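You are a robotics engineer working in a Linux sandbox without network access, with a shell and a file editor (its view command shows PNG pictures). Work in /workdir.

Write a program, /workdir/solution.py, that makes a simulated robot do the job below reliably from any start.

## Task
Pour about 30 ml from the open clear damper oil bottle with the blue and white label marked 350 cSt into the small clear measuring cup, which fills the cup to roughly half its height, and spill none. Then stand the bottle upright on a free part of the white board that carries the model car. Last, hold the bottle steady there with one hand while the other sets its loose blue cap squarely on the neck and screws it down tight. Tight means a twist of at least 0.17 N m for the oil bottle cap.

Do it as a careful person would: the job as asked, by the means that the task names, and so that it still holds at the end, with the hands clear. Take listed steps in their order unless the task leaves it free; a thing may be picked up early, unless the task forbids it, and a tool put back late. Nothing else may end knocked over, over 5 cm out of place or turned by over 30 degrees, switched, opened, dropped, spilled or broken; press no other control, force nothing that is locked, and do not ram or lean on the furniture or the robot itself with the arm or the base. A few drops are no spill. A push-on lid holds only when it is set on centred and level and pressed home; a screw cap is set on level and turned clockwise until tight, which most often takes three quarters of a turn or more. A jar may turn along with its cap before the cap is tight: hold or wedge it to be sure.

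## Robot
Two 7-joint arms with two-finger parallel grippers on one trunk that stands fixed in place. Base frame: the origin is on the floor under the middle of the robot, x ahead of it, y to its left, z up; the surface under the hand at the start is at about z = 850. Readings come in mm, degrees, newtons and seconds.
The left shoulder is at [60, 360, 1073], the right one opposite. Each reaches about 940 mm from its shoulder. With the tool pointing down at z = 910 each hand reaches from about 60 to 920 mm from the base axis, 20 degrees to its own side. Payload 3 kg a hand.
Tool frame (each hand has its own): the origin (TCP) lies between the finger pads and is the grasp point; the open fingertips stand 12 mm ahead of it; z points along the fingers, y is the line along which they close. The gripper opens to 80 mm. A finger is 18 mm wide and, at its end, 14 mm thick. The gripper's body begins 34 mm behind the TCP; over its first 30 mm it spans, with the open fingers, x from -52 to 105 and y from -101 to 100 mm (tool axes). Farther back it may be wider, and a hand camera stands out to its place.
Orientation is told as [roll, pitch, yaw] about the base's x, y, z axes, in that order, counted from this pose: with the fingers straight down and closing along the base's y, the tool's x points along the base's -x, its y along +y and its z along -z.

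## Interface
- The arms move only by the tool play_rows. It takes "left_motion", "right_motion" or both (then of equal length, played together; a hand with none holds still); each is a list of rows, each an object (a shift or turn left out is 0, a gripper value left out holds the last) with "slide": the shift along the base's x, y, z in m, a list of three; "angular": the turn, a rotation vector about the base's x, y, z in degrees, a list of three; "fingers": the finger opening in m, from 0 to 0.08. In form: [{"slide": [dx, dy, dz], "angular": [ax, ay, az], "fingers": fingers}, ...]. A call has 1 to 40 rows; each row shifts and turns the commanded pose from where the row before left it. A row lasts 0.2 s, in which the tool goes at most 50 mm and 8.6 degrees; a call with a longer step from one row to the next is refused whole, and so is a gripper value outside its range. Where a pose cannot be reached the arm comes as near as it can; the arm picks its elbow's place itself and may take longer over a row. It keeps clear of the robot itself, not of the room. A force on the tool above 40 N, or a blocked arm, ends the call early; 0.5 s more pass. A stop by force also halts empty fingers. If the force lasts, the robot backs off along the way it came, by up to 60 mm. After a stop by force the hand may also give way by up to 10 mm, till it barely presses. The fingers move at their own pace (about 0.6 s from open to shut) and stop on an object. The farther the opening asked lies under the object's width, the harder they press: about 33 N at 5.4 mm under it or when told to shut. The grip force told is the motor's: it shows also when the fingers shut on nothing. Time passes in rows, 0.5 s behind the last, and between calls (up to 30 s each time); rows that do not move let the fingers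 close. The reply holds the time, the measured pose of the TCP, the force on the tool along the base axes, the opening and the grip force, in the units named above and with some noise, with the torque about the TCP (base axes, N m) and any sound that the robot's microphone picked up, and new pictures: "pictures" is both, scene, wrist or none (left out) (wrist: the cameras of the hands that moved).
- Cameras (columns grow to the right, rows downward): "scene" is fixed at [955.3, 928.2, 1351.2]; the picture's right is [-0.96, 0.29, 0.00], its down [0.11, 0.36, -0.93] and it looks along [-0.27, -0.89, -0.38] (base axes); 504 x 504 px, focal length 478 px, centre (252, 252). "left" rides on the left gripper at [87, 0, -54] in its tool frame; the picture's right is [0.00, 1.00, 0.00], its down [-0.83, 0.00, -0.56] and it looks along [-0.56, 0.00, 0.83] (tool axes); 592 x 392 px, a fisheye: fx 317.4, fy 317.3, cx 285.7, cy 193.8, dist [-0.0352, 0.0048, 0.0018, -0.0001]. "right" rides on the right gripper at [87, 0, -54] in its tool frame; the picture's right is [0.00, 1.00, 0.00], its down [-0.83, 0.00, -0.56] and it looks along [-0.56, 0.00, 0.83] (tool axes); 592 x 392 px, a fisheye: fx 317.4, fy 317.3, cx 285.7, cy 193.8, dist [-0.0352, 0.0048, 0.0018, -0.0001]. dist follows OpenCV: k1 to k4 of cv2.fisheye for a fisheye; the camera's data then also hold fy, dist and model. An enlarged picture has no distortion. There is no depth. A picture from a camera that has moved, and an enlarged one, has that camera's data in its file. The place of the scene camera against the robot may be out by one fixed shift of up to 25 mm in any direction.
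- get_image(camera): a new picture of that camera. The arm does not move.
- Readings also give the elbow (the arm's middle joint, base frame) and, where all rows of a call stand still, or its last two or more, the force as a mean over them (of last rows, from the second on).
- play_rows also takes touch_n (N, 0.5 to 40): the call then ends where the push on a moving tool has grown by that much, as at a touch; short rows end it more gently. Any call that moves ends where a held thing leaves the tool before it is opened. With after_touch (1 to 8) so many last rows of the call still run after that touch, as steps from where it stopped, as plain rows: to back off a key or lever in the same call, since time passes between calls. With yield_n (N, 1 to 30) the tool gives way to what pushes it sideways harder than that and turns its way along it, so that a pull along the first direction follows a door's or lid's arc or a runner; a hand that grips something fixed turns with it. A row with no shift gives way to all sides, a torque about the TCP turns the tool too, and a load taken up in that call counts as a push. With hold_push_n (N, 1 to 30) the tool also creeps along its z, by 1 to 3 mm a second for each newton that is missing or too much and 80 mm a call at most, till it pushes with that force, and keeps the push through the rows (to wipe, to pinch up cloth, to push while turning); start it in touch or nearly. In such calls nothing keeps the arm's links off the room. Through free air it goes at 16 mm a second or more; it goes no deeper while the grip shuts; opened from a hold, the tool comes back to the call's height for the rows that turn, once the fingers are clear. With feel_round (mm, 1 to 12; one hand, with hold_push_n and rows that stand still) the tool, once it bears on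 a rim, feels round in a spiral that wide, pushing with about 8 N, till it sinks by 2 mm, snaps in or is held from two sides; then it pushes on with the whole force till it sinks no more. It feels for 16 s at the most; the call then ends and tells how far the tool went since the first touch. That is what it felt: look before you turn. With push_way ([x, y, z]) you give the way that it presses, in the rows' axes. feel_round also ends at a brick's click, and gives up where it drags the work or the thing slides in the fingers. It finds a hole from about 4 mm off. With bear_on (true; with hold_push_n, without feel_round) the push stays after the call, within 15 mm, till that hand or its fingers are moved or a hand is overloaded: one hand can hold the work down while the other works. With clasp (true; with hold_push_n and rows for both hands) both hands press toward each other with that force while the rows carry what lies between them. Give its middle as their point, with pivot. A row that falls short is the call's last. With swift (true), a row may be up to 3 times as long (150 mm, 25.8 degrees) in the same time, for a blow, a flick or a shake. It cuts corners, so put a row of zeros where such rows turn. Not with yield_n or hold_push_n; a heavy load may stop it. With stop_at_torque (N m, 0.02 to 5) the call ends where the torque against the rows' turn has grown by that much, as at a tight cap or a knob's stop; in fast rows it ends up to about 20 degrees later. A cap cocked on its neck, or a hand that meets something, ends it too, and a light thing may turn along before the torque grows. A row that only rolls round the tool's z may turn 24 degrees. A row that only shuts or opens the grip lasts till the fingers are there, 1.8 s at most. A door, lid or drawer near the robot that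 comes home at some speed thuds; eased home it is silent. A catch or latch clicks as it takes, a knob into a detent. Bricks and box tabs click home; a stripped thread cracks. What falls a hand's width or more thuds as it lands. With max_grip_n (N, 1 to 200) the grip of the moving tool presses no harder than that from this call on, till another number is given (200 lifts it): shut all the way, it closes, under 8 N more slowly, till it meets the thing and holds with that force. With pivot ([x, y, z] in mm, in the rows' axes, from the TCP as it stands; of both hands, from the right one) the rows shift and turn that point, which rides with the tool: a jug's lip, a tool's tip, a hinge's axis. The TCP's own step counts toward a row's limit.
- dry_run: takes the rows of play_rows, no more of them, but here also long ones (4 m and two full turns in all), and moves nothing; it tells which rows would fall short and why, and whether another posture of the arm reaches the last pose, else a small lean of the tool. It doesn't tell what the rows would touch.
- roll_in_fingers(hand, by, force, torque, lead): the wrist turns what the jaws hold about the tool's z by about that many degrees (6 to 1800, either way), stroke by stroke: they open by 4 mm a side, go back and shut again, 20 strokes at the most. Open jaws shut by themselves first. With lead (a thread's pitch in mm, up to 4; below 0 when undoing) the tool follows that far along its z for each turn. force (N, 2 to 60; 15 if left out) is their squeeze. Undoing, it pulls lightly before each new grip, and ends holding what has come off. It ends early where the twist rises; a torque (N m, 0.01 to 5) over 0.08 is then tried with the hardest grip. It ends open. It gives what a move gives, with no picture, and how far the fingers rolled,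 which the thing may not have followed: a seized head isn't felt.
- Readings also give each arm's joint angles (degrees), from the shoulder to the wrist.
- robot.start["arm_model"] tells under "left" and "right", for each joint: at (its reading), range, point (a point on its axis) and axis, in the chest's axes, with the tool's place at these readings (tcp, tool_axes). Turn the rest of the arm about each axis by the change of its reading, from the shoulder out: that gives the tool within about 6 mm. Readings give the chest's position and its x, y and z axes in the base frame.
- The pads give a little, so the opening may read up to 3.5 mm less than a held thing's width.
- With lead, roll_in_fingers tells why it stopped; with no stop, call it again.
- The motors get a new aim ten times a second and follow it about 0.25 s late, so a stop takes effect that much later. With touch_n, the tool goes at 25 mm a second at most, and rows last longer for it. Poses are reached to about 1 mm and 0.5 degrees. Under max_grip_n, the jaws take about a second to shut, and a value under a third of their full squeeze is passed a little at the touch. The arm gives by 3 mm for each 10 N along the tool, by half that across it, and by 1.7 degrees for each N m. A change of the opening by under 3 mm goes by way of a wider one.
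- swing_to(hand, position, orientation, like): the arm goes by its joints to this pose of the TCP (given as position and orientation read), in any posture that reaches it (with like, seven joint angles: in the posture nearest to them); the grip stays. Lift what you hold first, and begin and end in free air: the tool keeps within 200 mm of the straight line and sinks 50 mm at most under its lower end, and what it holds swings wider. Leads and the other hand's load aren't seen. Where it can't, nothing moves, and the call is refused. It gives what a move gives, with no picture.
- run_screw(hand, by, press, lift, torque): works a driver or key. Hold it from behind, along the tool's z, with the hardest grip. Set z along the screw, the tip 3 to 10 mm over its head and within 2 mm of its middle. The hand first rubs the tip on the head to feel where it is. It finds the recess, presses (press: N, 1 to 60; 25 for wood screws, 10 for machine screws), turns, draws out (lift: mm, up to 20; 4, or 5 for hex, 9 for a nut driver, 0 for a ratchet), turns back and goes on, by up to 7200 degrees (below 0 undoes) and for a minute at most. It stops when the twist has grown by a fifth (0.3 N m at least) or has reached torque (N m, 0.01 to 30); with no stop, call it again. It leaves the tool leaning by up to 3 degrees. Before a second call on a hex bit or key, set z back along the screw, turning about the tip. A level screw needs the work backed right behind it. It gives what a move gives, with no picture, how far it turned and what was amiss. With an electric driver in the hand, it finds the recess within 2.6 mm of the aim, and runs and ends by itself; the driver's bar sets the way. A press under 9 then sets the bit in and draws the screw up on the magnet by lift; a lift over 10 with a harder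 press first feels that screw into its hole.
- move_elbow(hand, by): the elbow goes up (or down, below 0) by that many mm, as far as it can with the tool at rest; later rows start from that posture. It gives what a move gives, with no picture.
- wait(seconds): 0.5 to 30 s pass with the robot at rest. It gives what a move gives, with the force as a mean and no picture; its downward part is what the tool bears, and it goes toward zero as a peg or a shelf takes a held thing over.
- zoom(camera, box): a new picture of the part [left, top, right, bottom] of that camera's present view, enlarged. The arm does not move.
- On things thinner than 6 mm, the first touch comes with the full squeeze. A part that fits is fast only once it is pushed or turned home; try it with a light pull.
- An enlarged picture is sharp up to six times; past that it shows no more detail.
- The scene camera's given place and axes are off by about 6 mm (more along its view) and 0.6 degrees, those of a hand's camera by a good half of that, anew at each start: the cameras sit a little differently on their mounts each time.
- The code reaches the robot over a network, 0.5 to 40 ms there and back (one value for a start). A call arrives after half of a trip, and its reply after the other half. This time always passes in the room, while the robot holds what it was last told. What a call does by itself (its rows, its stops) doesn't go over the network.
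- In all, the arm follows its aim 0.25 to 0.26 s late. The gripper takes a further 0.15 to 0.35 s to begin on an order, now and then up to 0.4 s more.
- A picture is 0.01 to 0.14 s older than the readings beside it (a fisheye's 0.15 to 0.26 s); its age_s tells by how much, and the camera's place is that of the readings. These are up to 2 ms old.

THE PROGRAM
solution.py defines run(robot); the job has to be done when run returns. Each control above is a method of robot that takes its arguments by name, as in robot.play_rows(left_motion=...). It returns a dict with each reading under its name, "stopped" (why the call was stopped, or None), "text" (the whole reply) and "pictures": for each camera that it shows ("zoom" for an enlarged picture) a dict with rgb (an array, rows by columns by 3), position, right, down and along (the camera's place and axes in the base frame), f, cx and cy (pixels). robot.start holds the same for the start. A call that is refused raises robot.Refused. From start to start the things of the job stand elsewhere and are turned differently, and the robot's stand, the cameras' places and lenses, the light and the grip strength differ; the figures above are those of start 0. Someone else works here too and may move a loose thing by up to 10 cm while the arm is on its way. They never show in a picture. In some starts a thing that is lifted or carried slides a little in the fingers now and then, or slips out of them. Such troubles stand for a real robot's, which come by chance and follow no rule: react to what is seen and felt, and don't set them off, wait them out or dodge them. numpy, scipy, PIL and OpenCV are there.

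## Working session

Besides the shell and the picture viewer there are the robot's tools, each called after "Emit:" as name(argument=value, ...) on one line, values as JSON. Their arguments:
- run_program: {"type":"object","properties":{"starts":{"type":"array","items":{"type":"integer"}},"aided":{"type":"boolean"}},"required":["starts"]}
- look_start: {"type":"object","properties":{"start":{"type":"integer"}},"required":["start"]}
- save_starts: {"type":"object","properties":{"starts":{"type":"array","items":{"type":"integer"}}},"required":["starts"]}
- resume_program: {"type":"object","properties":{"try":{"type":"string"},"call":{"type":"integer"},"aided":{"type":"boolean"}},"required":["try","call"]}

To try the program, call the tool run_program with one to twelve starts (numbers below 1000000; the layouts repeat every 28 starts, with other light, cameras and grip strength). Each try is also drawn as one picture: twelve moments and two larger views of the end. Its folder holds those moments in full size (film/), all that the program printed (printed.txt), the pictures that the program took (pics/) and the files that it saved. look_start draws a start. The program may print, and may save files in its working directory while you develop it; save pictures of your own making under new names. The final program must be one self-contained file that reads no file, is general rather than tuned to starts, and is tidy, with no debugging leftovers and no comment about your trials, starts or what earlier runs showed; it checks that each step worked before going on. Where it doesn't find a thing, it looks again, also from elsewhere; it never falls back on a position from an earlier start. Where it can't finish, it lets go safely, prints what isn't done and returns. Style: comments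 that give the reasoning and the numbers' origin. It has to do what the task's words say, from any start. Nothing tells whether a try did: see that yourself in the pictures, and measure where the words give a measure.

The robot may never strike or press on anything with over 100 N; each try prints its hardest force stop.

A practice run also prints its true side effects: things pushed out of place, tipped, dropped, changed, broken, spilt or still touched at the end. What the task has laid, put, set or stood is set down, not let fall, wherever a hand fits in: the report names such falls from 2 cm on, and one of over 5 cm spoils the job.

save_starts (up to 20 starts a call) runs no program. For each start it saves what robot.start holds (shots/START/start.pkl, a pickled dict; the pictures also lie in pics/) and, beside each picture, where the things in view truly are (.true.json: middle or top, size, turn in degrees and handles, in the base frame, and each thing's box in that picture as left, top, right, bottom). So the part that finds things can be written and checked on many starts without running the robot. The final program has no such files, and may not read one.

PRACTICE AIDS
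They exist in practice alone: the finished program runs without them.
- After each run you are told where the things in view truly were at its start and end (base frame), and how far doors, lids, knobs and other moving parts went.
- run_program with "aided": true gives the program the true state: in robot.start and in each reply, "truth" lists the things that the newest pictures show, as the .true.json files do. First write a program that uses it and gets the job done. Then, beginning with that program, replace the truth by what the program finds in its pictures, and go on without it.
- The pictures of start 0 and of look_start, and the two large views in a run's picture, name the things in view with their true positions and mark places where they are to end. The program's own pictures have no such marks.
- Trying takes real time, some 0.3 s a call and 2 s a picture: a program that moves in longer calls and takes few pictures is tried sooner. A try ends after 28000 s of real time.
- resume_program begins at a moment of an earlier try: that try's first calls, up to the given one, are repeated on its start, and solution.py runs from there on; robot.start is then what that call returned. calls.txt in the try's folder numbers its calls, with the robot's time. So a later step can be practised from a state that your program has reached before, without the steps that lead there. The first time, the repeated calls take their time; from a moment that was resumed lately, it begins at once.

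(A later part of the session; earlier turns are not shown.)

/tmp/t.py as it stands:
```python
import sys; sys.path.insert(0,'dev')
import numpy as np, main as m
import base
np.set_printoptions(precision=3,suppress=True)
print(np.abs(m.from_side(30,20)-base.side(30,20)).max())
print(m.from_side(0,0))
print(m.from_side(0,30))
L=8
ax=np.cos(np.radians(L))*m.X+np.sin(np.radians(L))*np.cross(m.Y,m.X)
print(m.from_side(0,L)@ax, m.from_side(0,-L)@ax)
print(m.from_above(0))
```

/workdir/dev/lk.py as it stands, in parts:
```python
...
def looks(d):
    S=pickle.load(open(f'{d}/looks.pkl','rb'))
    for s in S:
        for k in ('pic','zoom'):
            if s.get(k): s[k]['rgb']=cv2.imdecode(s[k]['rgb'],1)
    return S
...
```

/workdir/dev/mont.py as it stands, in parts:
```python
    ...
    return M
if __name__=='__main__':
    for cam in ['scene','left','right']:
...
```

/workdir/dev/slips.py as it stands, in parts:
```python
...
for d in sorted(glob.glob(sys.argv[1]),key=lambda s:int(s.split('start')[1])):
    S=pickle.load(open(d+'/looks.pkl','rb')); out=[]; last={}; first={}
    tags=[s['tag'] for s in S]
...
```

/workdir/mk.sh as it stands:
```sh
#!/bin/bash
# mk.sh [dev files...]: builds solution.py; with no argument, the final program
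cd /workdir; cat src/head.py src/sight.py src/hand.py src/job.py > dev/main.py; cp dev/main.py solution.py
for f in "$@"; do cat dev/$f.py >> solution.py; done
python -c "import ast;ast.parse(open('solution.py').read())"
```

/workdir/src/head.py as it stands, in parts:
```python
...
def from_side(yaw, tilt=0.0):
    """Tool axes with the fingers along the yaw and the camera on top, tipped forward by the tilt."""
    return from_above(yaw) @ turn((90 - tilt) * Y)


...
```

```bash
cd /workdir; sed -i 's/return from_above(yaw) @ turn((90 - tilt) \* Y)/return from_above(yaw + 180) @ turn((90 - tilt) * Y)/' src/head.py; ./mk.sh hook; python /tmp/t.py; cat dev/s1.py | head -150
```

```text
2.220446049250313e-16
[[ 0. -0.  1.]
 [-0. -1. -0.]
 [ 1.  0. -0.]]
[[ 0.5   -0.     0.866]
 [-0.    -1.    -0.   ]
 [ 0.866  0.    -0.5  ]]
[ 0. -0.  1.] [-0.276  0.     0.961]
[[-1.  0.  0.]
 [ 0.  1.  0.]
 [ 0.  0. -1.]]
UP=np.array([0,0,1.])
def ease(b,h,p=None,R=None,v=200,w=40,fingers=None):
    p0,Ra=b.cmd[h]
    d=np.zeros(3) if p is None else np.array(p)-p0
    a=np.zeros(3) if R is None else Rot.from_matrix(R@Ra.T).as_rotvec(degrees=True)
    n=int(max(2,np.ceil(7.5*max(np.linalg.norm(d)/v,np.linalg.norm(a)/w))))
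    t=np.linspace(0,1,n+1); s=np.diff(t*t*(3-2*t))
    return [dict(slide=(d*k/1000).tolist(),angular=(a*k).tolist(),**({} if fingers is None else {'fingers':fingers/1000})) for k in s]
def go(b,h,p=None,R=None,v=200,w=40,fingers=None,**k):
    rows=ease(b,h,p,R,v,w,fingers)
    for i in range(0,len(rows),40):
        r=b.call('play_rows',**{h+'_motion':rows[i:i+40]},**k)
        if r is None or r['stopped']: break
    return r
def plane(p): return np.degrees(np.arctan2(p[1]-360,p[0]-60))
def lyaw(p): return plane(p)+np.interp(np.hypot(p[0]-60,p[1]-360),[300,500,700,850],[95,70,52,38])
import sys
def run(robot):
    sys.stdout=open('log.txt','w',buffering=1)
    b=Bot(robot); L=Arm(robot.start,'left'); T={}; S=[]
    N={'bottle':'damper oil bottle','cup':'measuring cup','cap':'oil bottle cap','board':'set-up board'}
    def upd(r,tag):
        s=''
        for k,n in N.items():
            t=truth(r,n)
            if t:
                if k not in T or np.abs(np.array(t['centre'])-T[k]['centre']).max()>1.5 or abs(t.get('tilt',0)-T[k].get('tilt',0))>1: s+=f" {k} {t['centre']} tilt {t.get('tilt')}"
                T[k]=t
        print('  @',tag,s)
    def C(k): return np.array(T[k]['centre'])
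    def look(h,tag,P=None,half=0):
        r=b.call('get_image',camera=h,show=False); upd(r,tag); p=r['pictures'][h]
        z=b.zoom_at(h,p,P() if callable(P) else P,half) if half else None
        if h!='scene':
            ex=lambda c: c and {**c,'rgb':cv2.imencode('.png',c['rgb'])[1]}
            S.append(dict(tag=tag,h=h,pic=ex(p),zoom=ex(z),pose=b.pose(h),truth=dict(T)))
        return r
    def inhand(h,k):
        p,R=b.pose(h); print('     inhand',k,R.T@(C(k)-p),'tilt',T[k].get('tilt'),'open',b.last[h+'_opening'])
    upd(robot.start,'start')
    try:
        A=ease(b,'left',[420,130,1200],top(0)); B=ease(b,'right',[450,-430,1180],top(0)); n=max(len(A),len(B))
        b.call('play_rows',left_motion=A+[{}]*(n-len(A)),right_motion=B+[{}]*(n-len(B)))
        look('left','survey1')
        go(b,'left',[540,330,1130]); look('left','survey2',lambda:C('cup'),60)
        go(b,'left',C('cup')*[1,1,0]+[-20,0,1000]); look('left','cuptop',lambda:C('cup'),90)
        go(b,'left',b.cmd['left'][0]+[0,0,40])
        go(b,'left',C('bottle')*[1,1,0]+[0,0,1030]); look('left','bottletop0',lambda:C('bottle')+[0,0,20],80)
        go(b,'left',C('bottle')*[1,1,0]+[0,0,1030],top(-90)); look('left','bottletop90',lambda:C('bottle')+[0,0,20],80)
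        go(b,'left',C('bottle')*[1,1,0]+[0,0,1100])
        psi=lyaw(C('bottle')); R=side(psi); d=R[:,2]; h=62
        G=lambda: C('bottle')*[1,1,0]+[0,0,850+h]
        P=G()-100*d+[0,0,160]
        q,ok=L.ik(P,R,[plane(P)+50,20,0,130,-110,70,-30]); print(psi,q,ok)
        b.call('swing_to',hand='left',position=P.tolist(),orientation=R2rpy(R).tolist(),like=q.tolist())
        look('left','swung')
        go(b,'left',G()-100*d+[0,0,30],touch_n=None) if False else go(b,'left',G()-100*d+[0,0,30])
        for k in range(3):
            g=G(); look('left','pre100',lambda:C('bottle')+[0,0,20],100)
            if np.abs(g-G()).max()<5: break
            go(b,'left',G()-100*d+[0,0,30])
        go(b,'left',G()-45*d,v=100); look('left','pre45',lambda:C('bottle')+[0,0,30],100)
        go(b,'left',G(),v=50); look('left','pre0',lambda:C('bottle')+[0,0,37],100)
        b.grip('left',0); look('left','gripped',lambda:C('bottle')+[0,0,37],100); inhand('left','bottle')
        go(b,'left',b.cmd['left'][0]+[0,0,25],v=50); look('left','lift25'); inhand('left','bottle')
        go(b,'left',b.cmd['left'][0]*[1,1,0]+[0,0,1040],v=120); look('left','lifted'); inhand('left','bottle')
        if C('bottle')[2]<990: print('LOST'); look('scene','lost'); return
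        psi=plane(C('cup'))+38; d=side(psi)[:,2]
        def pose(t,dz,back):
            p,R=b.pose('left'); c=R.T@(C('bottle')-p); Rt=side(psi,t)
            return C('cup')*[1,1,0]+[0,0,911+dz]-back*d-Rt@(c+[55,0,10]),Rt
        P,_=pose(0,180,110)
        go(b,'left',P,side(lyaw(P)),v=150,w=30); look('left','carried'); inhand('left','bottle')
        go(b,'left',*pose(50,100,70),v=100,w=25); look('left','tilt50',lambda:C('cup'),90); inhand('left','bottle')
        go(b,'left',*pose(70,35,4),v=60,w=15); look('left','tilt70',lambda:C('cup')+[0,0,40],160); inhand('left','bottle')
        go(b,'left',*pose(76,20,4),v=30,w=8); look('left','tilt76',lambda:C('cup')+[0,0,40],160); inhand('left','bottle')
        t=76
        for goal in (81,85,87,88.5):
            t+=goal-T['bottle']['tilt']
            go(b,'left',*pose(t,18,4),v=30,w=4); b.call('wait',seconds=4,show=False)
            look('left',f'pour{goal}',lambda:C('cup')+[0,0,40],160); inhand('left','bottle')
        go(b,'left',*pose(68,35,4),v=60,w=20); b.call('wait',seconds=2,show=False)
        look('left','poured',lambda:C('cup')+[0,0,40],160)
        P,_=pose(0,180,110)
        go(b,'left',*pose(40,100,20),v=100,w=25)
        go(b,'left',P,side(lyaw(P)),v=100,w=25); look('left','upright'); inhand('left','bottle')
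        go(b,'right',[560,-150,1130],top(0)); look('right','survey3')
        for k in range(3):
            c=C('cap'); go(b,'right',c*[1,1,0]+[0,0,960],top(90)); look('right','cap90',lambda:C('cap'),60)
            go(b,'right',C('cap')*[1,1,0]+[0,0,960],top(0)); look('right','cap0',lambda:C('cap'),60)
            if np.abs(c-C('cap')).max()<3: break
        go(b,'right',C('cap')+[0,0,35],v=100,fingers=45); look('right','cap35',lambda:C('cap'),80)
        go(b,'right',C('cap')+[0,0,6.5],v=25,touch_n=5)
        b.grip('right',0); look('right','capgripped',lambda:C('cap'),90); inhand('right','cap')
        go(b,'right',b.cmd['right'][0]+[0,0,25],v=50); look('right','caplift25'); inhand('right','cap')
        go(b,'right',b.cmd['right'][0]+[0,0,130],v=120); look('right','caplifted'); inhand('right','cap')
        if C('cap')[2]<900: print('LOST'); look('scene','lost'); return
        Sp=C('board')*[1,1,0]+[-210+32,-147+32,867]
        go(b,'right',Sp+[-10,-230,210],top(15)); look('right','capparked'); inhand('right','cap')
        psi=max(15,plane(Sp)+35); R=side(psi); d=R[:,2]
        go(b,'left',Sp+[0,0,175]-30*d,R,v=150,w=30); look('left','overboard'); inhand('left','bottle')
        p,Rm=b.pose('left'); c=C('bottle')-p
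        go(b,'left',Sp+[0,0,55+20]-c,v=80); look('left','near'); inhand('left','bottle')
        b.move('left',b.cmd['left'][0]-[0,0,30],v=3,touch_n=3); look('left','down'); inhand('left','bottle')
        b.grip('left',55); look('left','released')
        go(b,'left',C('bottle')*[1,1,0]+[0,0,867+54],v=30); b.grip('left',0); look('left','regrip',lambda:C('bottle')+[0,0,50],150); inhand('left','bottle')
        go(b,'right',C('bottle')+[0,0,130],top(psi),v=150); look('left','hover130')
        p,_=b.pose('right'); c=C('cap')-p
        go(b,'right',C('bottle')+[0,0,55+8+10]-c,v=60); b.call('wait',seconds=.5,show=False); look('left','hover',lambda:C('bottle')+[0,0,55],150); inhand('right','cap')
        dd=(C('bottle')-C('cap'))*[1,1,0]
        go(b,'right',b.cmd['right'][0]+dd-[0,0,6],top(psi+40),v=20); look('left','hover40',lambda:C('bottle')+[0,0,55],150)
        b.move('right',b.cmd['right'][0]-[0,0,20],v=1.5,touch_n=4); look('left','seated',lambda:C('bottle')+[0,0,55],150)
        for k in range(7):
            r=b.call('play_rows',right_motion=[{'angular':[0,0,-5]}]*16,hold_push_n=4,stop_at_torque=0.25)
            if r['stopped']: break
            z=b.pose('right')[0][2]; b.grip('right',36)
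            b.move('right',b.cmd['right'][0]*[1,1,0]+[0,0,z],top(psi+40),w=20); b.grip('right',0)
        b.grip('right',50); go(b,'right',b.cmd['right'][0]+[0,0,100],v=100); look('left','capped',lambda:C('bottle')+[0,0,55],150)
        b.grip('left',60); go(b,'left',b.cmd['left'][0]-80*d+[0,0,30],v=80); look('left','end')
    finally:
        pickle.dump(S,open('looks.pkl','wb'))
```

Emit:
run_program(starts=[1], aided=true)

```text
start 1: the program ran to its end; ended at 220 s after 164 calls; force stops 0; side effects: none; picture: runs/018_start1/film.png
truly, at the start (base frame, mm): damper oil bottle middle [525.0, -213.0, 905.0], turned 42.0 degrees; measuring cup middle [681.0, 371.0, 882.0], turned 18.0 degrees; set-up board middle [908.0, 50.0, 860.0], turned -90.0 degrees; rear axle middle [749.0, 42.0, 904.0], turned to 0.0 degrees (shut 0.0, open 360.0); wheel hub middle [749.0, 4.0, 904.0], turned to 0.0 degrees (shut 0.0, open 360.0); oil bottle cap middle [680.0, -170.0, 861.0], turned -90.0 degrees; spur gear middle [760.0, -254.0, 859.0], turned -90.0 degrees; parts tray middle [760.0, -280.0, 863.0], turned -90.0 degrees; spur gear middle [760.0, -304.0, 859.0], turned -90.0 degrees; plus battery lead middle [853.0, 78.0, 914.0]
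truly, at the end (base frame, mm): damper oil bottle middle [735.0, -69.0, 922.0], turned 59.0 degrees; measuring cup middle [681.0, 371.0, 882.0], turned 18.0 degrees; set-up board middle [908.0, 50.0, 860.0], turned -90.0 degrees; oil bottle cap middle [735.0, -69.0, 973.0], turned 61.0 degrees; wheel hub middle [749.0, 4.0, 904.0], turned to 0.0 degrees (shut 0.0, open 360.0); pinion gear middle [771.0, 17.0, 907.0], turned to -0.0 degrees (shut 0.0, open 360.0); rear axle middle [749.0, 42.0, 904.0], turned to 0.0 degrees (shut 0.0, open 360.0); spur gear middle [760.0, -254.0, 859.0], turned -90.0 degrees; parts tray middle [760.0, -280.0, 863.0], turned -90.0 degrees; plus battery plug middle [822.0, 85.0, 913.0], turned -69.0 degrees; model car chassis middle [873.0, 50.0, 918.0], turned -90.0 degrees; car stand middle [840.0, 56.0, 877.0], turned -90.0 degrees; plus battery lead middle [853.0, 78.0, 914.0]; minus battery lead middle [851.0, 69.0, 903.0]; spur gear middle [760.0, -304.0, 859.0], turned -90.0 degrees; tie rod middle [934.0, 33.0, 914.0], turned to -0.0 degrees (shut -15.0, open 15.0)
truly, parts that move: rear axle turns from 0 (shut) to 360 (open) degrees: 0 at the start, 0 to 0 on the way, 0 at the end; wheel hub turns from 0 (shut) to 360 (open) degrees: 0 at the start, 0 to 0 on the way, 0 at the end; pinion gear turns from 0 (shut) to 360 (open) degrees: -0 at the start, -0 to -0 on the way, -0 at the end; lap timer reset key slides from 0 (shut) to 1 (open) mm: -0 at the start, -0 to -0 on the way, -0 at the end; steering knuckle turns from -8 (shut) to 95 (open) degrees: 0 at the start, 0 to 0 on the way, 0 at the end; tie rod turns from -15 (shut) to 15 (open) degrees: 0 at the start, 0 to 0 on the way, -0 at the end; stub axle turns from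 0 (shut) to 360 (open) degrees: -0 at the start, -0 to -0 on the way, -0 at the end; tie rod turns from -15 (shut) to 15 (open) degrees: -0 at the start, -0 to -0 on the way, -0 at the end
Poured about 31 ml.
The bottle stands on the board.
The cap is tight at 0.30 N m.
```

```bash
cd /workdir; cut -c1-230 runs/018_start1/log.txt
```

```text
     @ bottle [525.0, -213.0, 905.0] tilt 0
     @ cup [681.0, 371.0, 882.0] tilt 0
     @ cap [680.0, -170.0, 861.0] tilt 0
     @ board [908.0, 50.0, 860.0] tilt 0
1 play_ r take_bottle<pour t 2.5 [450.7, -429.8, 1180.3] F [-0.9, -1.3, 0.3] T [-0.02, 0.01, 0.0] Lz 0.0 o 80.0 0.0  
2 play_ l take_bottle<pour t 4.6 [519.4, 330.3, 1130.2] F [0.3, 0.2, -0.2] T [-0.02, 0.03, 0.0] Lz 0.0 o 79.9 0.0  
   = 4 cup [681.8 371.9 853. ] rating 0.95 err [0.8 0.9 0. ]
5 play_ l take_bottle<pour t 9.1 [360.5, 60.3, 1199.5] F [0.2, -0.1, 0.1] T [-0.02, 0.03, -0.01] Lz -0.01 o 79.9 0.1  
   = 7 bottle [ 521.  -213.   946.7] rating 0.95 err [-4.   0.   2.9]
8 play_ l take_bottle<pour t 15.6 [520.8, -212.4, 1029.6] F [-0.5, 0.1, -0.5] T [0.0, -0.03, -0.01] Lz -0.01 o 79.9 0.1  
   = 10 bottle [ 521.5 -211.5  948.6] rating 0.98 err [-3.5  1.5  4.8]
11 play_ l take_bottle<pour t 19.9 [521.0, -212.6, 1029.8] F [1.0, 0.8, 1.1] T [0.02, -0.01, 0.01] Lz 0.01 o 79.9 0.0  
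   = 13 bottle [ 525.1 -209.1  948. ] rating 0.96 err [0.1 3.9 4.2]
   = from above [ 524.5 -212.1  943.8] shift [-3.1 -0.6  4.5]
14 play_ l take_bottle<pour t 21.4 [521.1, -212.1, 1099.6] F [0.3, -0.1, -0.1] T [0.01, -0.01, 0.0] Lz 0.0 o 79.9 0.1  
15 swing l reach_for_bottle<take_bottle t 24.2 [424.1, -208.1, 1072.4] F [-0.1, -0.5, -0.5] T [0.03, 0.02, -0.01] Lz -0.01 o 79.9 0.1  
16 play_ l reach_for_bottle<take_bottle t 26.5 [424.2, -207.6, 952.2] F [0.3, 1.3, 0.1] T [0.01, 0.0, -0.02] Lz -0.02 o 79.9 0.0  
   = 18 bottle [ 524.9 -212.8  944.2] rating 0.87 err [-0.1  0.2  0.4]
19 play_ l reach_for_bottle<take_bottle t 28.2 [479.5, -211.0, 937.6] F [-0.6, -0.2, 0.8] T [0.06, -0.03, -0.01] Lz -0.01 o 79.9 0.1  
   = 21 bottle [ 525.  -212.5  944.1] rating 0.89 err [0.  0.5 0.3]
22 play_ l reach_for_bottle<take_bottle t 31.4 [525.1, -212.3, 912.4] F [0.6, 0.6, -0.4] T [0.0, 0.03, 0.01] Lz 0.01 o 79.9 0.0  
23 play_ l lift_bottle<take_bottle t 33.2 [525.0, -212.3, 912.4] F [0.6, -0.2, 1.1] T [0.01, 0.0, 0.04] Lz 0.04 o 35.1 27.6  
24 play_ l lift_bottle<take_bottle t 35.0 [524.7, -212.3, 937.5] F [-0.7, -0.1, -0.5] T [0.0, -0.01, 0.02] Lz 0.02 o 35.1 27.8  
     @ bottle [525.0, -212.0, 930.0] tilt 0
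   = 25 held bottle (array([31.4, -0.4,  0. ]), -0.0) rating 0.93
26 play_ l lift_bottle<take_bottle t 37.5 [525.1, -212.9, 1040.0] F [-0.7, 0.9, -1.5] T [-0.06, 0.01, 0.03] Lz 0.03 o 35.1 27.8  
     @ bottle [525.0, -213.0, 1033.0] tilt 0
   = 27 held bottle (array([31.6, -0.2, -0.2]), -0.2) rating 0.90
28 play_ l carry<pour t 43.5 [589.1, 296.7, 1043.2] F [0.3, 0.2, -1.3] T [0.02, 0.0, -0.01] Lz -0.01 o 35.1 27.9  
     @ bottle [589.0, 297.0, 1036.0] tilt 0
   = 29 held bottle (array([31.5, -0.6,  0.9]), -0.2) rating 0.94
30 play_ l carry<see_cup_ahead t 47.8 [594.3, 299.8, 988.9] F [-0.5, 0.0, -0.6] T [-0.01, 0.0, 0.02] Lz 0.02 o 35.1 27.6  
     @ bottle [590.0, 296.0, 984.0] tilt 50
   = 31 held bottle (array([30.8, -0.6, -0.7]), -0.1) rating 0.88
   = 33 cup [680.8 371.9 853. ] rating 0.97 err [-0.2  0.9  0. ]
34 play_ l carry<bring_lip_over_cup t 51.3 [641.5, 339.9, 937.3] F [-0.2, -0.4, -1.8] T [0.02, 0.0, 0.03] Lz 0.03 o 35.1 28.0  
     @ bottle [636.0, 335.0, 934.0] tilt 68
   = 35 held bottle (array([30.6, -0.6, -0.8]), -0.2) rating 0.79
36 play_ l bring_lip_over_cup<pour t 53.4 [641.4, 339.9, 927.7] F [0.7, 0.3, -1.0] T [-0.02, 0.0, 0.02] Lz 0.02 o 35.1 27.6  
     @ bottle [636.0, 335.0, 925.0] tilt 74
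   = 38 cup [680.8 369.9 853. ] rating 0.83 err [-0.2 -1.1  0. ]
39 play_ l pour t 56.6 [641.0, 339.3, 929.9] F [0.1, 0.3, -0.5] T [0.0, 0.02, -0.02] Lz -0.02 o 35.1 27.7  
40 wait l pour t 60.2 [641.0, 339.3, 930.0] F [0.6, 0.5, -0.6] T [0.02, -0.01, -0.02] Lz -0.02 o 35.1 28.0  
     @ bottle [635.0, 335.0, 929.0] tilt 80
   = 41 held bottle (array([30.2, -0.6, -1. ]), -0.7) rating 0.54
   = 43 oil None rating 0.05
44 play_ l pour t 62.2 [641.8, 340.1, 932.3] F [-0.5, -0.9, -0.7] T [0.0, 0.0, -0.01] Lz -0.01 o 35.1 27.8  
45 wait l pour t 65.7 [641.7, 340.1, 932.4] F [-0.3, -0.9, -0.4] T [-0.01, -0.01, -0.03] Lz -0.03 o 35.0 27.8  
     @ bottle [636.0, 335.0, 931.0] tilt 82
   = 46 held bottle (array([30.3, -0.4, -0.6]), -0.7) rating 0.54
   = 48 oil 5.375191371586853 rating 0.99
49 play_ l pour t 67.9 [641.7, 339.6, 935.2] F [0.2, -0.9, -0.6] T [0.03, 0.02, 0.03] Lz 0.03 o 35.0 27.8  
50 wait l pour t 71.5 [641.7, 339.6, 935.2] F [0.4, 0.3, -0.7] T [-0.03, 0.01, 0.01] Lz 0.01 o 35.0 28.2  
     @ bottle [636.0, 335.0, 934.0] tilt 85
   = 51 held bottle (array([30.3, -0.1, -1. ]), -1.2) rating 0.55
   = 53 oil 14.041580377227465 rating 0.99
54 play_ l pour t 73.5 [641.8, 340.8, 937.0] F [0.9, -0.4, -0.1] T [-0.02, 0.0, -0.01] Lz -0.01 o 35.0 27.7  
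55 wait l pour t 77.1 [641.8, 340.8, 937.0] F [0.0, -0.2, -0.9] T [-0.06, 0.03, 0.0] Lz 0.0 o 35.0 28.0  
     @ bottle [636.0, 336.0, 937.0] tilt 88
   = 56 held bottle (array([30.1, -0.8, -0.8]), -1.0) rating 0.54
   = 58 oil 21.29980894621921 rating 0.99
59 play_ l pour t 78.9 [642.7, 339.8, 938.6] F [0.6, -0.5, -0.7] T [-0.01, 0.01, 0.0] Lz 0.0 o 35.0 27.6  
60 wait l pour t 82.4 [642.6, 339.9, 938.7] F [-0.3, -0.3, 0.4] T [0.0, 0.01, 0.04] Lz 0.04 o 35.0 27.5  
     @ bottle [637.0, 335.0, 939.0] tilt 89
   = 61 held bottle (array([30. , -0.5, -0.8]), -0.9) rating 0.57
   = 63 oil 26.794148614751865 rating 0.99
64 play_ l pour t 84.0 [641.7, 340.6, 937.9] F [0.2, -1.0, -0.9] T [0.01, 0.02, -0.01] Lz -0.01 o 35.0 26.8  
65 wait l pour t 87.5 [641.7, 340.5, 938.3] F [0.4, -0.3, -0.1] T [0.05, 0.0, 0.01] Lz 0.01 o 35.0 27.6  
   = 66 held bottle (array([29.6, -0.7, -1. ]), -0.9) rating 0.57
   = 68 oil 29.905628666632403 rating 0.98
69 play_ l stop_pouring<pour t 90.4 [642.9, 341.0, 936.9] F [0.2, 0.1, -1.3] T [-0.01, 0.03, 0.0] Lz 0.0 o 35.0 27.7  
70 wait l stop_pouring<pour t 92.9 [642.8, 340.9, 937.0] F [-0.6, 0.2, -0.3] T [0.03, -0.02, -0.04] Lz -0.04 o 35.0 27.8  
71 play_ l carry<stop_pouring t 95.4 [637.7, 337.2, 981.8] F [-0.1, -0.4, -0.3] T [0.01, 0.04, 0.04] Lz 0.04 o 35.0 27.8  
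     @ bottle [634.0, 334.0, 976.0] tilt 39
   = 72 held bottle (array([31.1, -0.5, -0.3]), -0.3) rating 0.88
73 play_ l carry<stop_pouring t 99.1 [588.8, 296.6, 1044.0] F [0.0, -0.3, 0.0] T [0.04, -0.02, -0.02] Lz -0.02 o 35.0 27.3  
     @ bottle [589.0, 297.0, 1036.0] tilt 0
   = 74 held bottle (array([31.3, -0.5,  0.7]), -0.4) rating 0.93
75 play_ l carry<stand_bottle t 101.2 [479.7, 300.8, 1059.7] F [0.2, -0.3, -1.1] T [0.0, -0.03, 0.03] Lz 0.03 o 35.0 27.0  
     @ bottle [480.0, 301.0, 1052.0] tilt 0
   = 76 held bottle (array([31.2, -0.5,  1.1]), -0.6) rating 0.95
77 play_ r find_spot<stand_bottle t 104.5 [540.2, -149.3, 1131.2] F [-0.1, 0.0, -0.2] T [-0.02, -0.01, -0.03] Lz 0.04 o 80.0 0.1  
   = spot [734. -70. 867.]
79 play_ r take_cap<stand_bottle t 105.5 [540.2, -149.5, 1131.4] F [0.0, 0.2, -0.8] T [0.0, 0.05, 0.02] Lz 0.01 o 80.0 0.1  
   = 81 cap [ 690.1 -172.6  844.5] rating 0.99 err [10.1 -2.6 -8.5]
82 play_ r take_cap<stand_bottle t 110.3 [690.0, -172.6, 963.6] F [-1.0, 0.2, -0.9] T [-0.02, -0.04, -0.03] Lz 0.0 o 80.0 0.1  
   = 84 cap [ 681.9 -162.7  847.2] rating 0.94 err [ 1.9  7.3 -5.8]
85 play_ r take_cap<stand_bottle t 114.7 [690.4, -172.0, 963.7] F [-0.5, 0.8, -1.1] T [-0.03, 0.02, -0.01] Lz 0.01 o 80.0 0.0  
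   = 87 cap [ 687.8 -171.7  846.5] rating 0.99 err [ 7.8 -1.7 -6.5]
   = from above [ 680.3 -170.1  853. ] shift [ 7.5  1.6 -6.1]
88 play_ r take_cap<stand_bottle t 116.6 [680.4, -169.4, 898.1] F [0.3, 0.0, 0.6] T [0.02, 0.03, -0.01] Lz -0.03 o 42.1 0.1  
   = 90 cap [ 680.5 -169.5  853.2] rating 0.99 err [0.5 0.5 0.2]
91 play_ r take_cap<stand_bottle t 119.5 [680.9, -169.3, 868.0] F [0.4, -0.7, 0.2] T [0.01, 0.0, -0.01] Lz -0.03 o 42.1 0.1  
92 play_ r lift_cap<take_cap t 121.1 [681.0, -169.4, 868.1] F [0.0, 1.0, 0.1] T [-0.02, 0.0, -0.01] Lz -0.02 o 24.8 28.2  
93 play_ r lift_cap<take_cap t 122.6 [679.9, -169.1, 892.8] F [0.2, -0.4, 0.0] T [0.02, 0.0, 0.02] Lz 0.02 o 24.8 28.5  
     @ cap [679.0, -169.0, 887.0] tilt 0
   = 95 held cap (array([ 0.4,  0.8, 13.2]), -0.3) rating 0.90
96 play_ r lift_cap<take_cap t 125.5 [681.0, -169.1, 953.0] F [0.8, 0.0, 0.4] T [-0.01, 0.03, 0.01] Lz -0.01 o 24.8 28.9  
     @ cap [680.0, -169.0, 947.0] tilt 0
   = 98 held cap (array([-0.8,  0.6, 14. ]), -2.0) rating 0.94
99 play_ r stand_bottle t 127.3 [680.9, -168.3, 1059.1] F [1.0, 0.1, 1.1] T [-0.02, 0.0, -0.01] Lz 0.02 o 24.8 28.1  
100 play_ r stand_bottle t 129.4 [723.9, -299.9, 1057.2] F [0.9, -0.5, 0.2] T [-0.01, 0.01, 0.01] Lz 0.0 o 24.8 28.3  
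101 play_ l carry<stand_bottle t 134.5 [703.4, -70.0, 1044.6] F [-0.4, -0.1, -0.5] T [0.0, 0.0, -0.03] Lz -0.03 o 35.0 27.4  
     @ bottle [704.0, -70.0, 1037.0] tilt 1
     @ cap [723.0, -300.0, 1052.0] tilt 1
   = 102 held bottle (array([31.5, -0.6,  0.4]), -0.2) rating 0.93
103 play_ l carry<stand_bottle t 137.2 [734.5, -70.3, 954.4] F [0.0, -0.7, 0.5] T [-0.02, -0.03, 0.02] Lz 0.02 o 35.0 27.5  
     @ bottle [735.0, -70.0, 947.0] tilt 1
   = 104 held bottle (array([31.4, -0.6,  0.1]), -0.4) rating 0.92
105 play_ l set_bottle_down<stand_bottle t 138.5 [734.6, -70.3, 942.4] F [0.1, -1.0, -1.2] T [0.02, 0.0, -0.01] Lz -0.01 o 35.0 27.5  
106 play_ l set_bottle_down<stand_bottle t 140.8 [734.4, -70.5, 929.5] F [1.1, 0.5, 0.2] T [0.0, 0.05, 0.0] Lz 0.0 o 35.0 27.5 STOP stopped in row 9 (left hand): the force on the tool changed by as much as was asked; the c 
107 play_ l set_bottle_down<stand_bottle t 142.3 [734.8, -69.7, 929.7] F [-0.8, -0.3, 0.3] T [0.03, -0.01, 0.02] Lz 0.02 o 44.2 0.0  
     @ bottle [735.0, -70.0, 922.0] tilt 0
   = 109 bottle [735.3 -69.7 960.7] rating 0.91 err [ 0.3  0.3 -0.1]
110 play_ l cap_bottle t 144.0 [735.1, -69.0, 920.8] F [0.6, 0.3, 1.2] T [-0.02, 0.02, -0.01] Lz -0.01 o 44.2 0.0  
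111 play_ l cap_bottle t 145.7 [735.1, -69.0, 920.9] F [0.0, 1.4, -0.1] T [0.02, 0.01, 0.03] Lz 0.03 o 34.9 28.3  
   = 113 bottle [735.  -68.4 960.7] rating 0.85 err [-0.   0.6 -0.1]
114 play_ r centre_cap<set_cap_on t 149.6 [735.2, -67.5, 1038.6] F [-1.0, 0.5, 0.2] T [0.0, -0.01, 0.02] Lz 0.01 o 24.8 28.4  
     @ cap [735.0, -68.0, 1033.0] tilt 1
   = 116 held cap (array([ 0.2,  0.3, 13.5]), -0.6) rating 0.95
117 play_ r centre_cap<set_cap_on t 151.8 [734.7, -67.9, 993.0] F [0.0, 0.9, -0.6] T [0.02, 0.0, -0.02] Lz 0.01 o 24.8 27.6  
118 wait r centre_cap<set_cap_on t 152.9 [734.8, -67.8, 993.4] F [0.4, 0.7, -0.9] T [0.0, 0.03, 0.04] Lz -0.02 o 24.8 28.2  
     @ cap [734.0, -69.0, 988.0] tilt 1
   = 120 bottle [734.2 -69.5 961.4] rating 0.59 err [-0.8 -0.5  0.6]
   = 120 held cap (array([-0.1,  0.3, 13.3]), -0.7) rating 0.91
   = centre_cap [734.48, -69.49, 993.94]
121 play_ r set_cap_on<cap_bottle t 154.2 [735.3, -69.3, 993.4] F [-0.9, 0.4, -0.8] T [-0.03, -0.01, 0.01] Lz 0.02 o 24.8 28.2  
122 play_ r set_cap_on<cap_bottle t 155.1 [733.8, -69.6, 993.4] F [0.2, 0.5, 0.3] T [-0.03, 0.02, -0.03] Lz -0.02 o 24.8 28.1  
123 play_ r set_cap_on<cap_bottle t 156.1 [734.7, -69.4, 993.3] F [-1.3, 0.1, 0.0] T [0.0, -0.03, 0.01] Lz 0.01 o 24.8 27.9  
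124 play_ r set_cap_on<cap_bottle t 157.7 [735.1, -69.3, 991.0] F [-0.2, 0.3, 0.2] T [-0.04, -0.03, 0.0] Lz -0.03 o 24.8 28.0 STOP stopped in row 6 (right hand): the force on the tool changed by as much as was asked; the  
125 play_ r set_cap_on<cap_bottle t 161.3 [735.8, -68.7, 981.3] F [0.1, -0.3, 0.5] T [-0.02, -0.04, 0.0] Lz -0.05 o 24.8 28.3 STOP stopped in row 10 (right hand): it sank and bears again, or is held from two sides; the co ['the ri
126 play_ r screw_cap_down<cap_bottle t 162.4 [735.8, -68.7, 981.2] F [-1.2, 0.4, 0.3] T [0.0, -0.01, 0.0] Lz -0.01 o 35.7 0.1  
127 play_ r screw_cap_down<cap_bottle t 163.3 [735.5, -68.6, 980.2] F [-0.3, -0.1, -0.2] T [0.03, 0.03, -0.02] Lz 0.01 o 35.7 0.1  
128 play_ r screw_cap_down<cap_bottle t 164.5 [735.4, -68.7, 980.2] F [-0.2, -0.1, 0.0] T [0.0, 0.0, 0.02] Lz -0.06 o 25.1 28.2  
129 play_ r screw_cap_down<cap_bottle t 168.2 [736.2, -69.3, 979.4] F [-2.9, -1.8, 4.0] T [-0.03, 0.11, 0.02] Lz 0.01 o 25.1 27.5  
130 play_ r screw_cap_down<cap_bottle t 170.1 [736.0, -69.6, 979.4] F [-1.2, -0.2, -0.3] T [0.01, -0.02, 0.0] Lz 0.02 o 36.1 0.0  
131 play_ r screw_cap_down<cap_bottle t 174.0 [735.3, -68.2, 978.3] F [0.5, 1.0, 0.3] T [0.03, -0.03, -0.03] Lz 0.02 o 36.1 0.0  
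132 play_ r screw_cap_down<cap_bottle t 175.2 [735.3, -68.3, 978.3] F [0.3, 0.5, -0.7] T [-0.03, 0.01, -0.04] Lz 0.01 o 25.0 28.3  
133 play_ r screw_cap_down<cap_bottle t 178.9 [736.4, -69.1, 977.5] F [-1.1, -2.5, 3.2] T [-0.05, 0.07, -0.01] Lz -0.01 o 25.0 28.1  
134 play_ r screw_cap_down<cap_bottle t 180.5 [736.3, -69.4, 977.5] F [0.3, -0.3, -0.3] T [0.02, 0.0, 0.01] Lz -0.03 o 35.8 0.0  
135 play_ r screw_cap_down<cap_bottle t 184.4 [735.8, -67.8, 978.3] F [-0.6, -0.1, 0.2] T [0.0, 0.0, 0.01] Lz 0.02 o 35.8 0.1  
136 play_ r screw_cap_down<cap_bottle t 185.5 [735.8, -67.9, 978.3] F [0.2, 0.0, 0.5] T [0.0, 0.02, 0.01] Lz 0.03 o 24.8 28.1  
137 play_ r screw_cap_down<cap_bottle t 189.3 [736.3, -69.4, 977.2] F [-0.1, -3.0, 3.7] T [-0.02, 0.04, 0.04] Lz -0.01 o 24.8 28.1  
138 play_ r screw_cap_down<cap_bottle t 190.8 [736.3, -69.7, 977.2] F [-0.2, -0.3, -0.5] T [0.01, 0.0, 0.03] Lz -0.03 o 35.9 0.1  
139 play_ r screw_cap_down<cap_bottle t 194.8 [735.4, -67.6, 977.5] F [0.8, -0.8, -0.1] T [0.03, 0.0, 0.02] Lz -0.01 o 35.9 0.0  
140 play_ r screw_cap_down<cap_bottle t 195.9 [735.6, -67.8, 977.6] F [1.4, -0.1, -0.4] T [-0.02, -0.02, -0.02] Lz 0.02 o 24.8 27.6  
141 play_ r screw_cap_down<cap_bottle t 197.3 [735.5, -68.1, 977.5] F [-0.3, 0.1, 1.4] T [-0.02, 0.01, -0.15] Lz 0.14 o 24.8 27.8 STOP stopped in row 4 (right hand): the torque grew by the amount asked; the commanded pose is  
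142 play_ r screw_cap_down<cap_bottle t 198.4 [735.8, -68.3, 977.3] F [0.2, 0.1, 0.4] T [0.0, -0.01, 0.16] Lz -0.17 o 24.8 28.4  
143 wait r twist<screw_cap_down t 199.4 [735.8, -68.3, 977.3] F [0.0, 0.1, -0.3] T [0.02, 0.0, 0.16] Lz -0.21 o 24.8 27.8  
144 wait r twist<screw_cap_down t 200.5 [735.8, -68.3, 977.3] F [0.5, 0.9, 0.5] T [0.01, -0.01, 0.15] Lz -0.21 o 24.8 27.9  
   = twist 0.18
145 play_ r screw_cap_down<cap_bottle t 201.6 [735.8, -68.3, 977.3] F [0.2, -0.3, -0.2] T [0.02, -0.02, 0.23] Lz -0.24 o 24.8 28.3  
146 wait r twist<screw_cap_down t 202.6 [735.9, -68.3, 977.3] F [0.7, 0.0, 0.8] T [0.0, -0.01, 0.18] Lz -0.23 o 24.8 27.6  
147 wait r twist<screw_cap_down t 203.7 [735.9, -68.3, 977.3] F [0.9, 0.1, 0.0] T [0.0, -0.01, 0.23] Lz -0.2 o 24.8 27.6  
   = twist 0.21
148 play_ r screw_cap_down<cap_bottle t 204.8 [735.9, -68.3, 977.3] F [0.7, -0.8, -0.5] T [-0.03, 0.0, 0.25] Lz -0.25 o 24.8 28.0  
149 wait r twist<screw_cap_down t 205.8 [735.9, -68.4, 977.3] F [0.5, -0.3, 0.9] T [-0.01, 0.01, 0.26] Lz -0.25 o 24.8 27.7  
150 wait r twist<screw_cap_down t 206.8 [735.9, -68.4, 977.3] F [-0.6, 0.2, 0.4] T [0.0, -0.01, 0.23] Lz -0.21 o 24.8 27.9  
   = twist 0.24
151 play_ r screw_cap_down<cap_bottle t 208.0 [736.0, -68.5, 977.2] F [0.3, 0.3, 0.4] T [0.01, -0.01, 0.3] Lz -0.29 o 24.8 27.4  
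152 wait r twist<screw_cap_down t 209.0 [736.0, -68.5, 977.2] F [0.4, 0.3, 0.4] T [0.0, 0.02, 0.3] Lz -0.3 o 24.8 27.9  
153 wait r twist<screw_cap_down t 210.1 [736.0, -68.5, 977.2] F [-0.1, -0.5, 0.0] T [-0.01, 0.01, 0.3] Lz -0.32 o 24.8 27.8  
   = twist 0.3
154 play_ r cap_bottle t 211.0 [735.9, -68.4, 977.2] F [0.1, 0.4, 0.4] T [0.02, 0.02, 0.04] Lz -0.01 o 45.9 0.1  
155 play_ r cap_bottle t 213.9 [735.4, -68.2, 1087.5] F [0.7, 0.4, -0.3] T [-0.01, 0.0, 0.03] Lz -0.01 o 45.9 0.0  
     @ cap [734.0, -69.0, 973.0] tilt 0
   = 157 cap [733.9 -69.1 961.3] rating 0.98 err [-0.1 -0.1 -2.7]
   = cap_level 94.36
158 play_ l leave_bottle<let_go t 215.2 [734.7, -69.3, 920.8] F [0.4, -0.9, 0.1] T [0.01, 0.02, -0.01] Lz -0.01 o 44.1 0.1  
   = 160 bottle None rating 0.27 err 
161 play_ l leave_bottle<let_go t 216.5 [734.8, -69.3, 920.9] F [0.2, 0.0, -0.2] T [-0.01, 0.01, -0.04] Lz -0.04 o 54.1 0.0  
   = 163 bottle None rating 0.23 err 
164 play_ l leave_bottle<let_go t 220.0 [647.9, -90.8, 955.5] F [0.5, 0.6, -0.7] T [-0.02, 0.03, 0.0] Lz 0.0 o 54.1 0.0  
```

View /workdir/runs/018_start1/film.png

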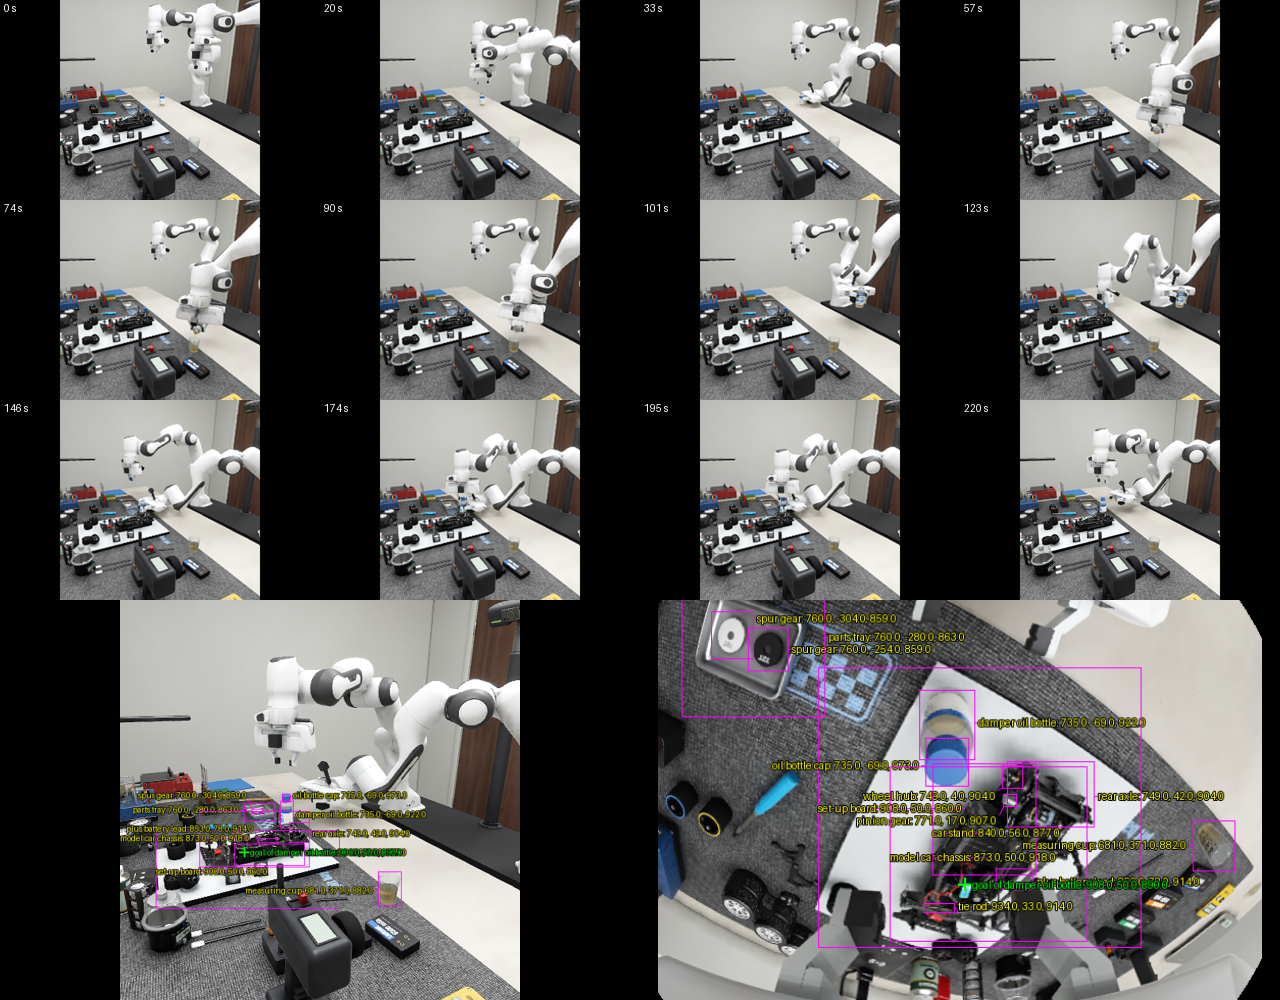

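```bash
cd /workdir; cat dev/mont.py; cat > dev/sh.py <<'E'
"""sh.py rundir cols n n n ... : montage of looks"""
import sys,pickle,cv2,numpy as np
sys.path.insert(0,'/workdir/dev')
def load(d):
    S=pickle.load(open(d+'/looks.pkl','rb'))
    for s in S: s['data']['rgb']=cv2.imdecode(s['data']['rgb'],1)
    return {s['n']:s for s in S}
def show(ims,cols,size=420,out='/workdir/view/a.png'):
    T=[]
    for im in ims:
        k=size/max(im.shape[:2]); im=cv2.resize(im,None,fx=k,fy=k,interpolation=cv2.INTER_AREA)
        t=np.zeros((size,size,3),np.uint8); t[:im.shape[0],:im.shape[1]]=im[:size,:size]; T.append(t)
    while len(T)%cols: T.append(T[0]*0)
    cv2.imwrite(out,np.vstack([np.hstack(T[i:i+cols]) for i in range(0,len(T),cols)])[...,::-1])
if __name__=='__main__':
    S=load('/workdir/runs/'+sys.argv[1]); ims=[]
    for n in sys.argv[3:]:
        im=S[int(n)]['data']['rgb'].copy(); cv2.putText(im,n,(5,25),0,.8,(255,0,0),2); ims.append(im)
    show(ims,int(sys.argv[2]))
E
python dev/sh.py 018_start1 3 113 116 120 119 157 160
```

```text
import pickle, numpy as np, cv2, sys
def mont(ims, cols):
    h=max(i.shape[0] for i in ims); w=max(i.shape[1] for i in ims)
    rows=(len(ims)+cols-1)//cols
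    M=np.zeros((rows*h,cols*w,3),np.uint8)
    for k,i in enumerate(ims):
        M[(k//cols)*h:(k//cols)*h+i.shape[0],(k%cols)*w:(k%cols)*w+i.shape[1]]=i
    return M
if __name__=='__main__':
    for cam in ['scene','left','right']:
        for b in range(0,28,12):
            ims=[]
            for i in range(b,min(b+12,28)):
                im=pickle.load(open(f'shots/{i}/start.pkl','rb'))['pictures'][cam]['rgb'][:,:,::-1].copy()
                cv2.putText(im,str(i),(10,30),0,1,(0,0,255),2); ims.append(im)
            cv2.imwrite(f'view/m_{cam}_{b}.png',mont(ims,4 if cam=='scene' else 3))
```

View /workdir/view/a.png

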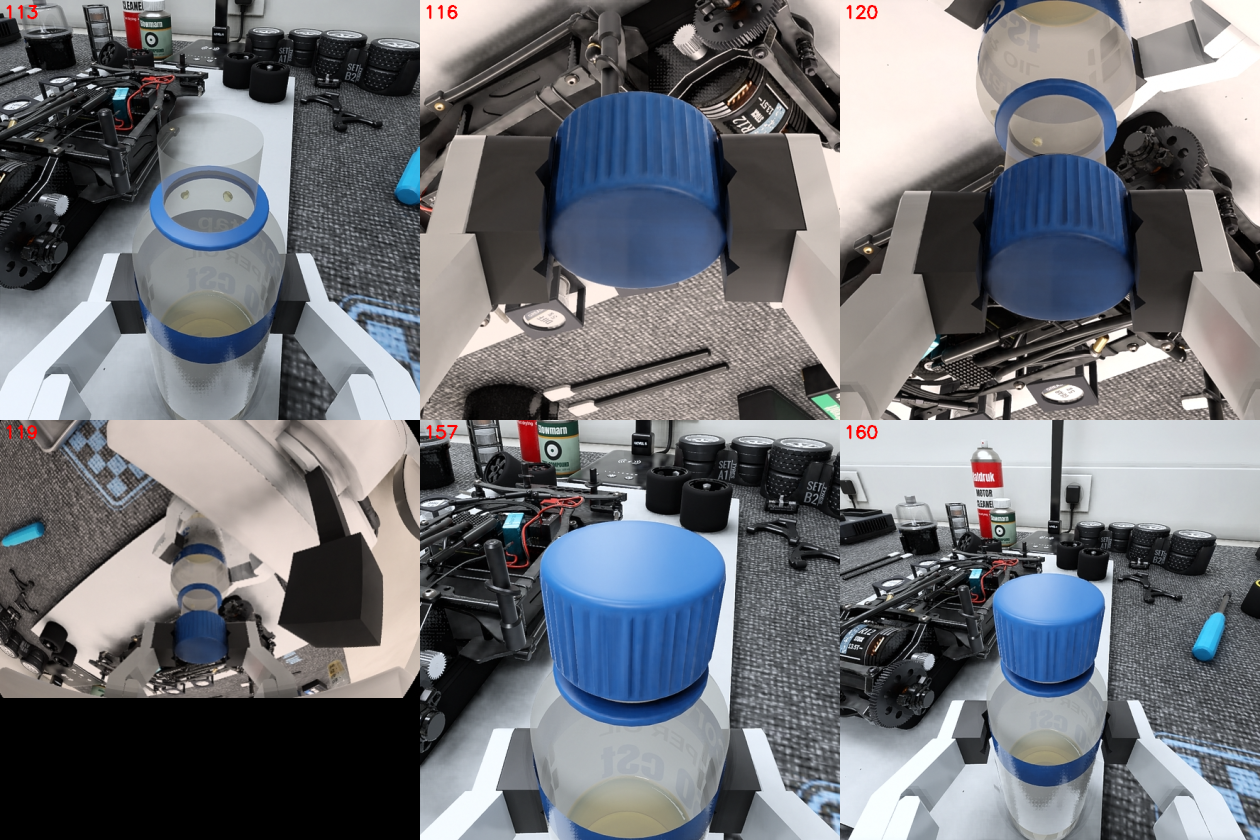

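```bash
cd /workdir; python - <<'E'
import sys; sys.path.insert(0,'dev')
from sh import *
S=load('runs/018_start1')
ims=[S[n]['data']['rgb'][60:300,170:410] for n in (35,41,61)]+[S[n]['data']['rgb'] for n in (38,48,68)]
show(ims,3)
E
```

```text
(no output)
```

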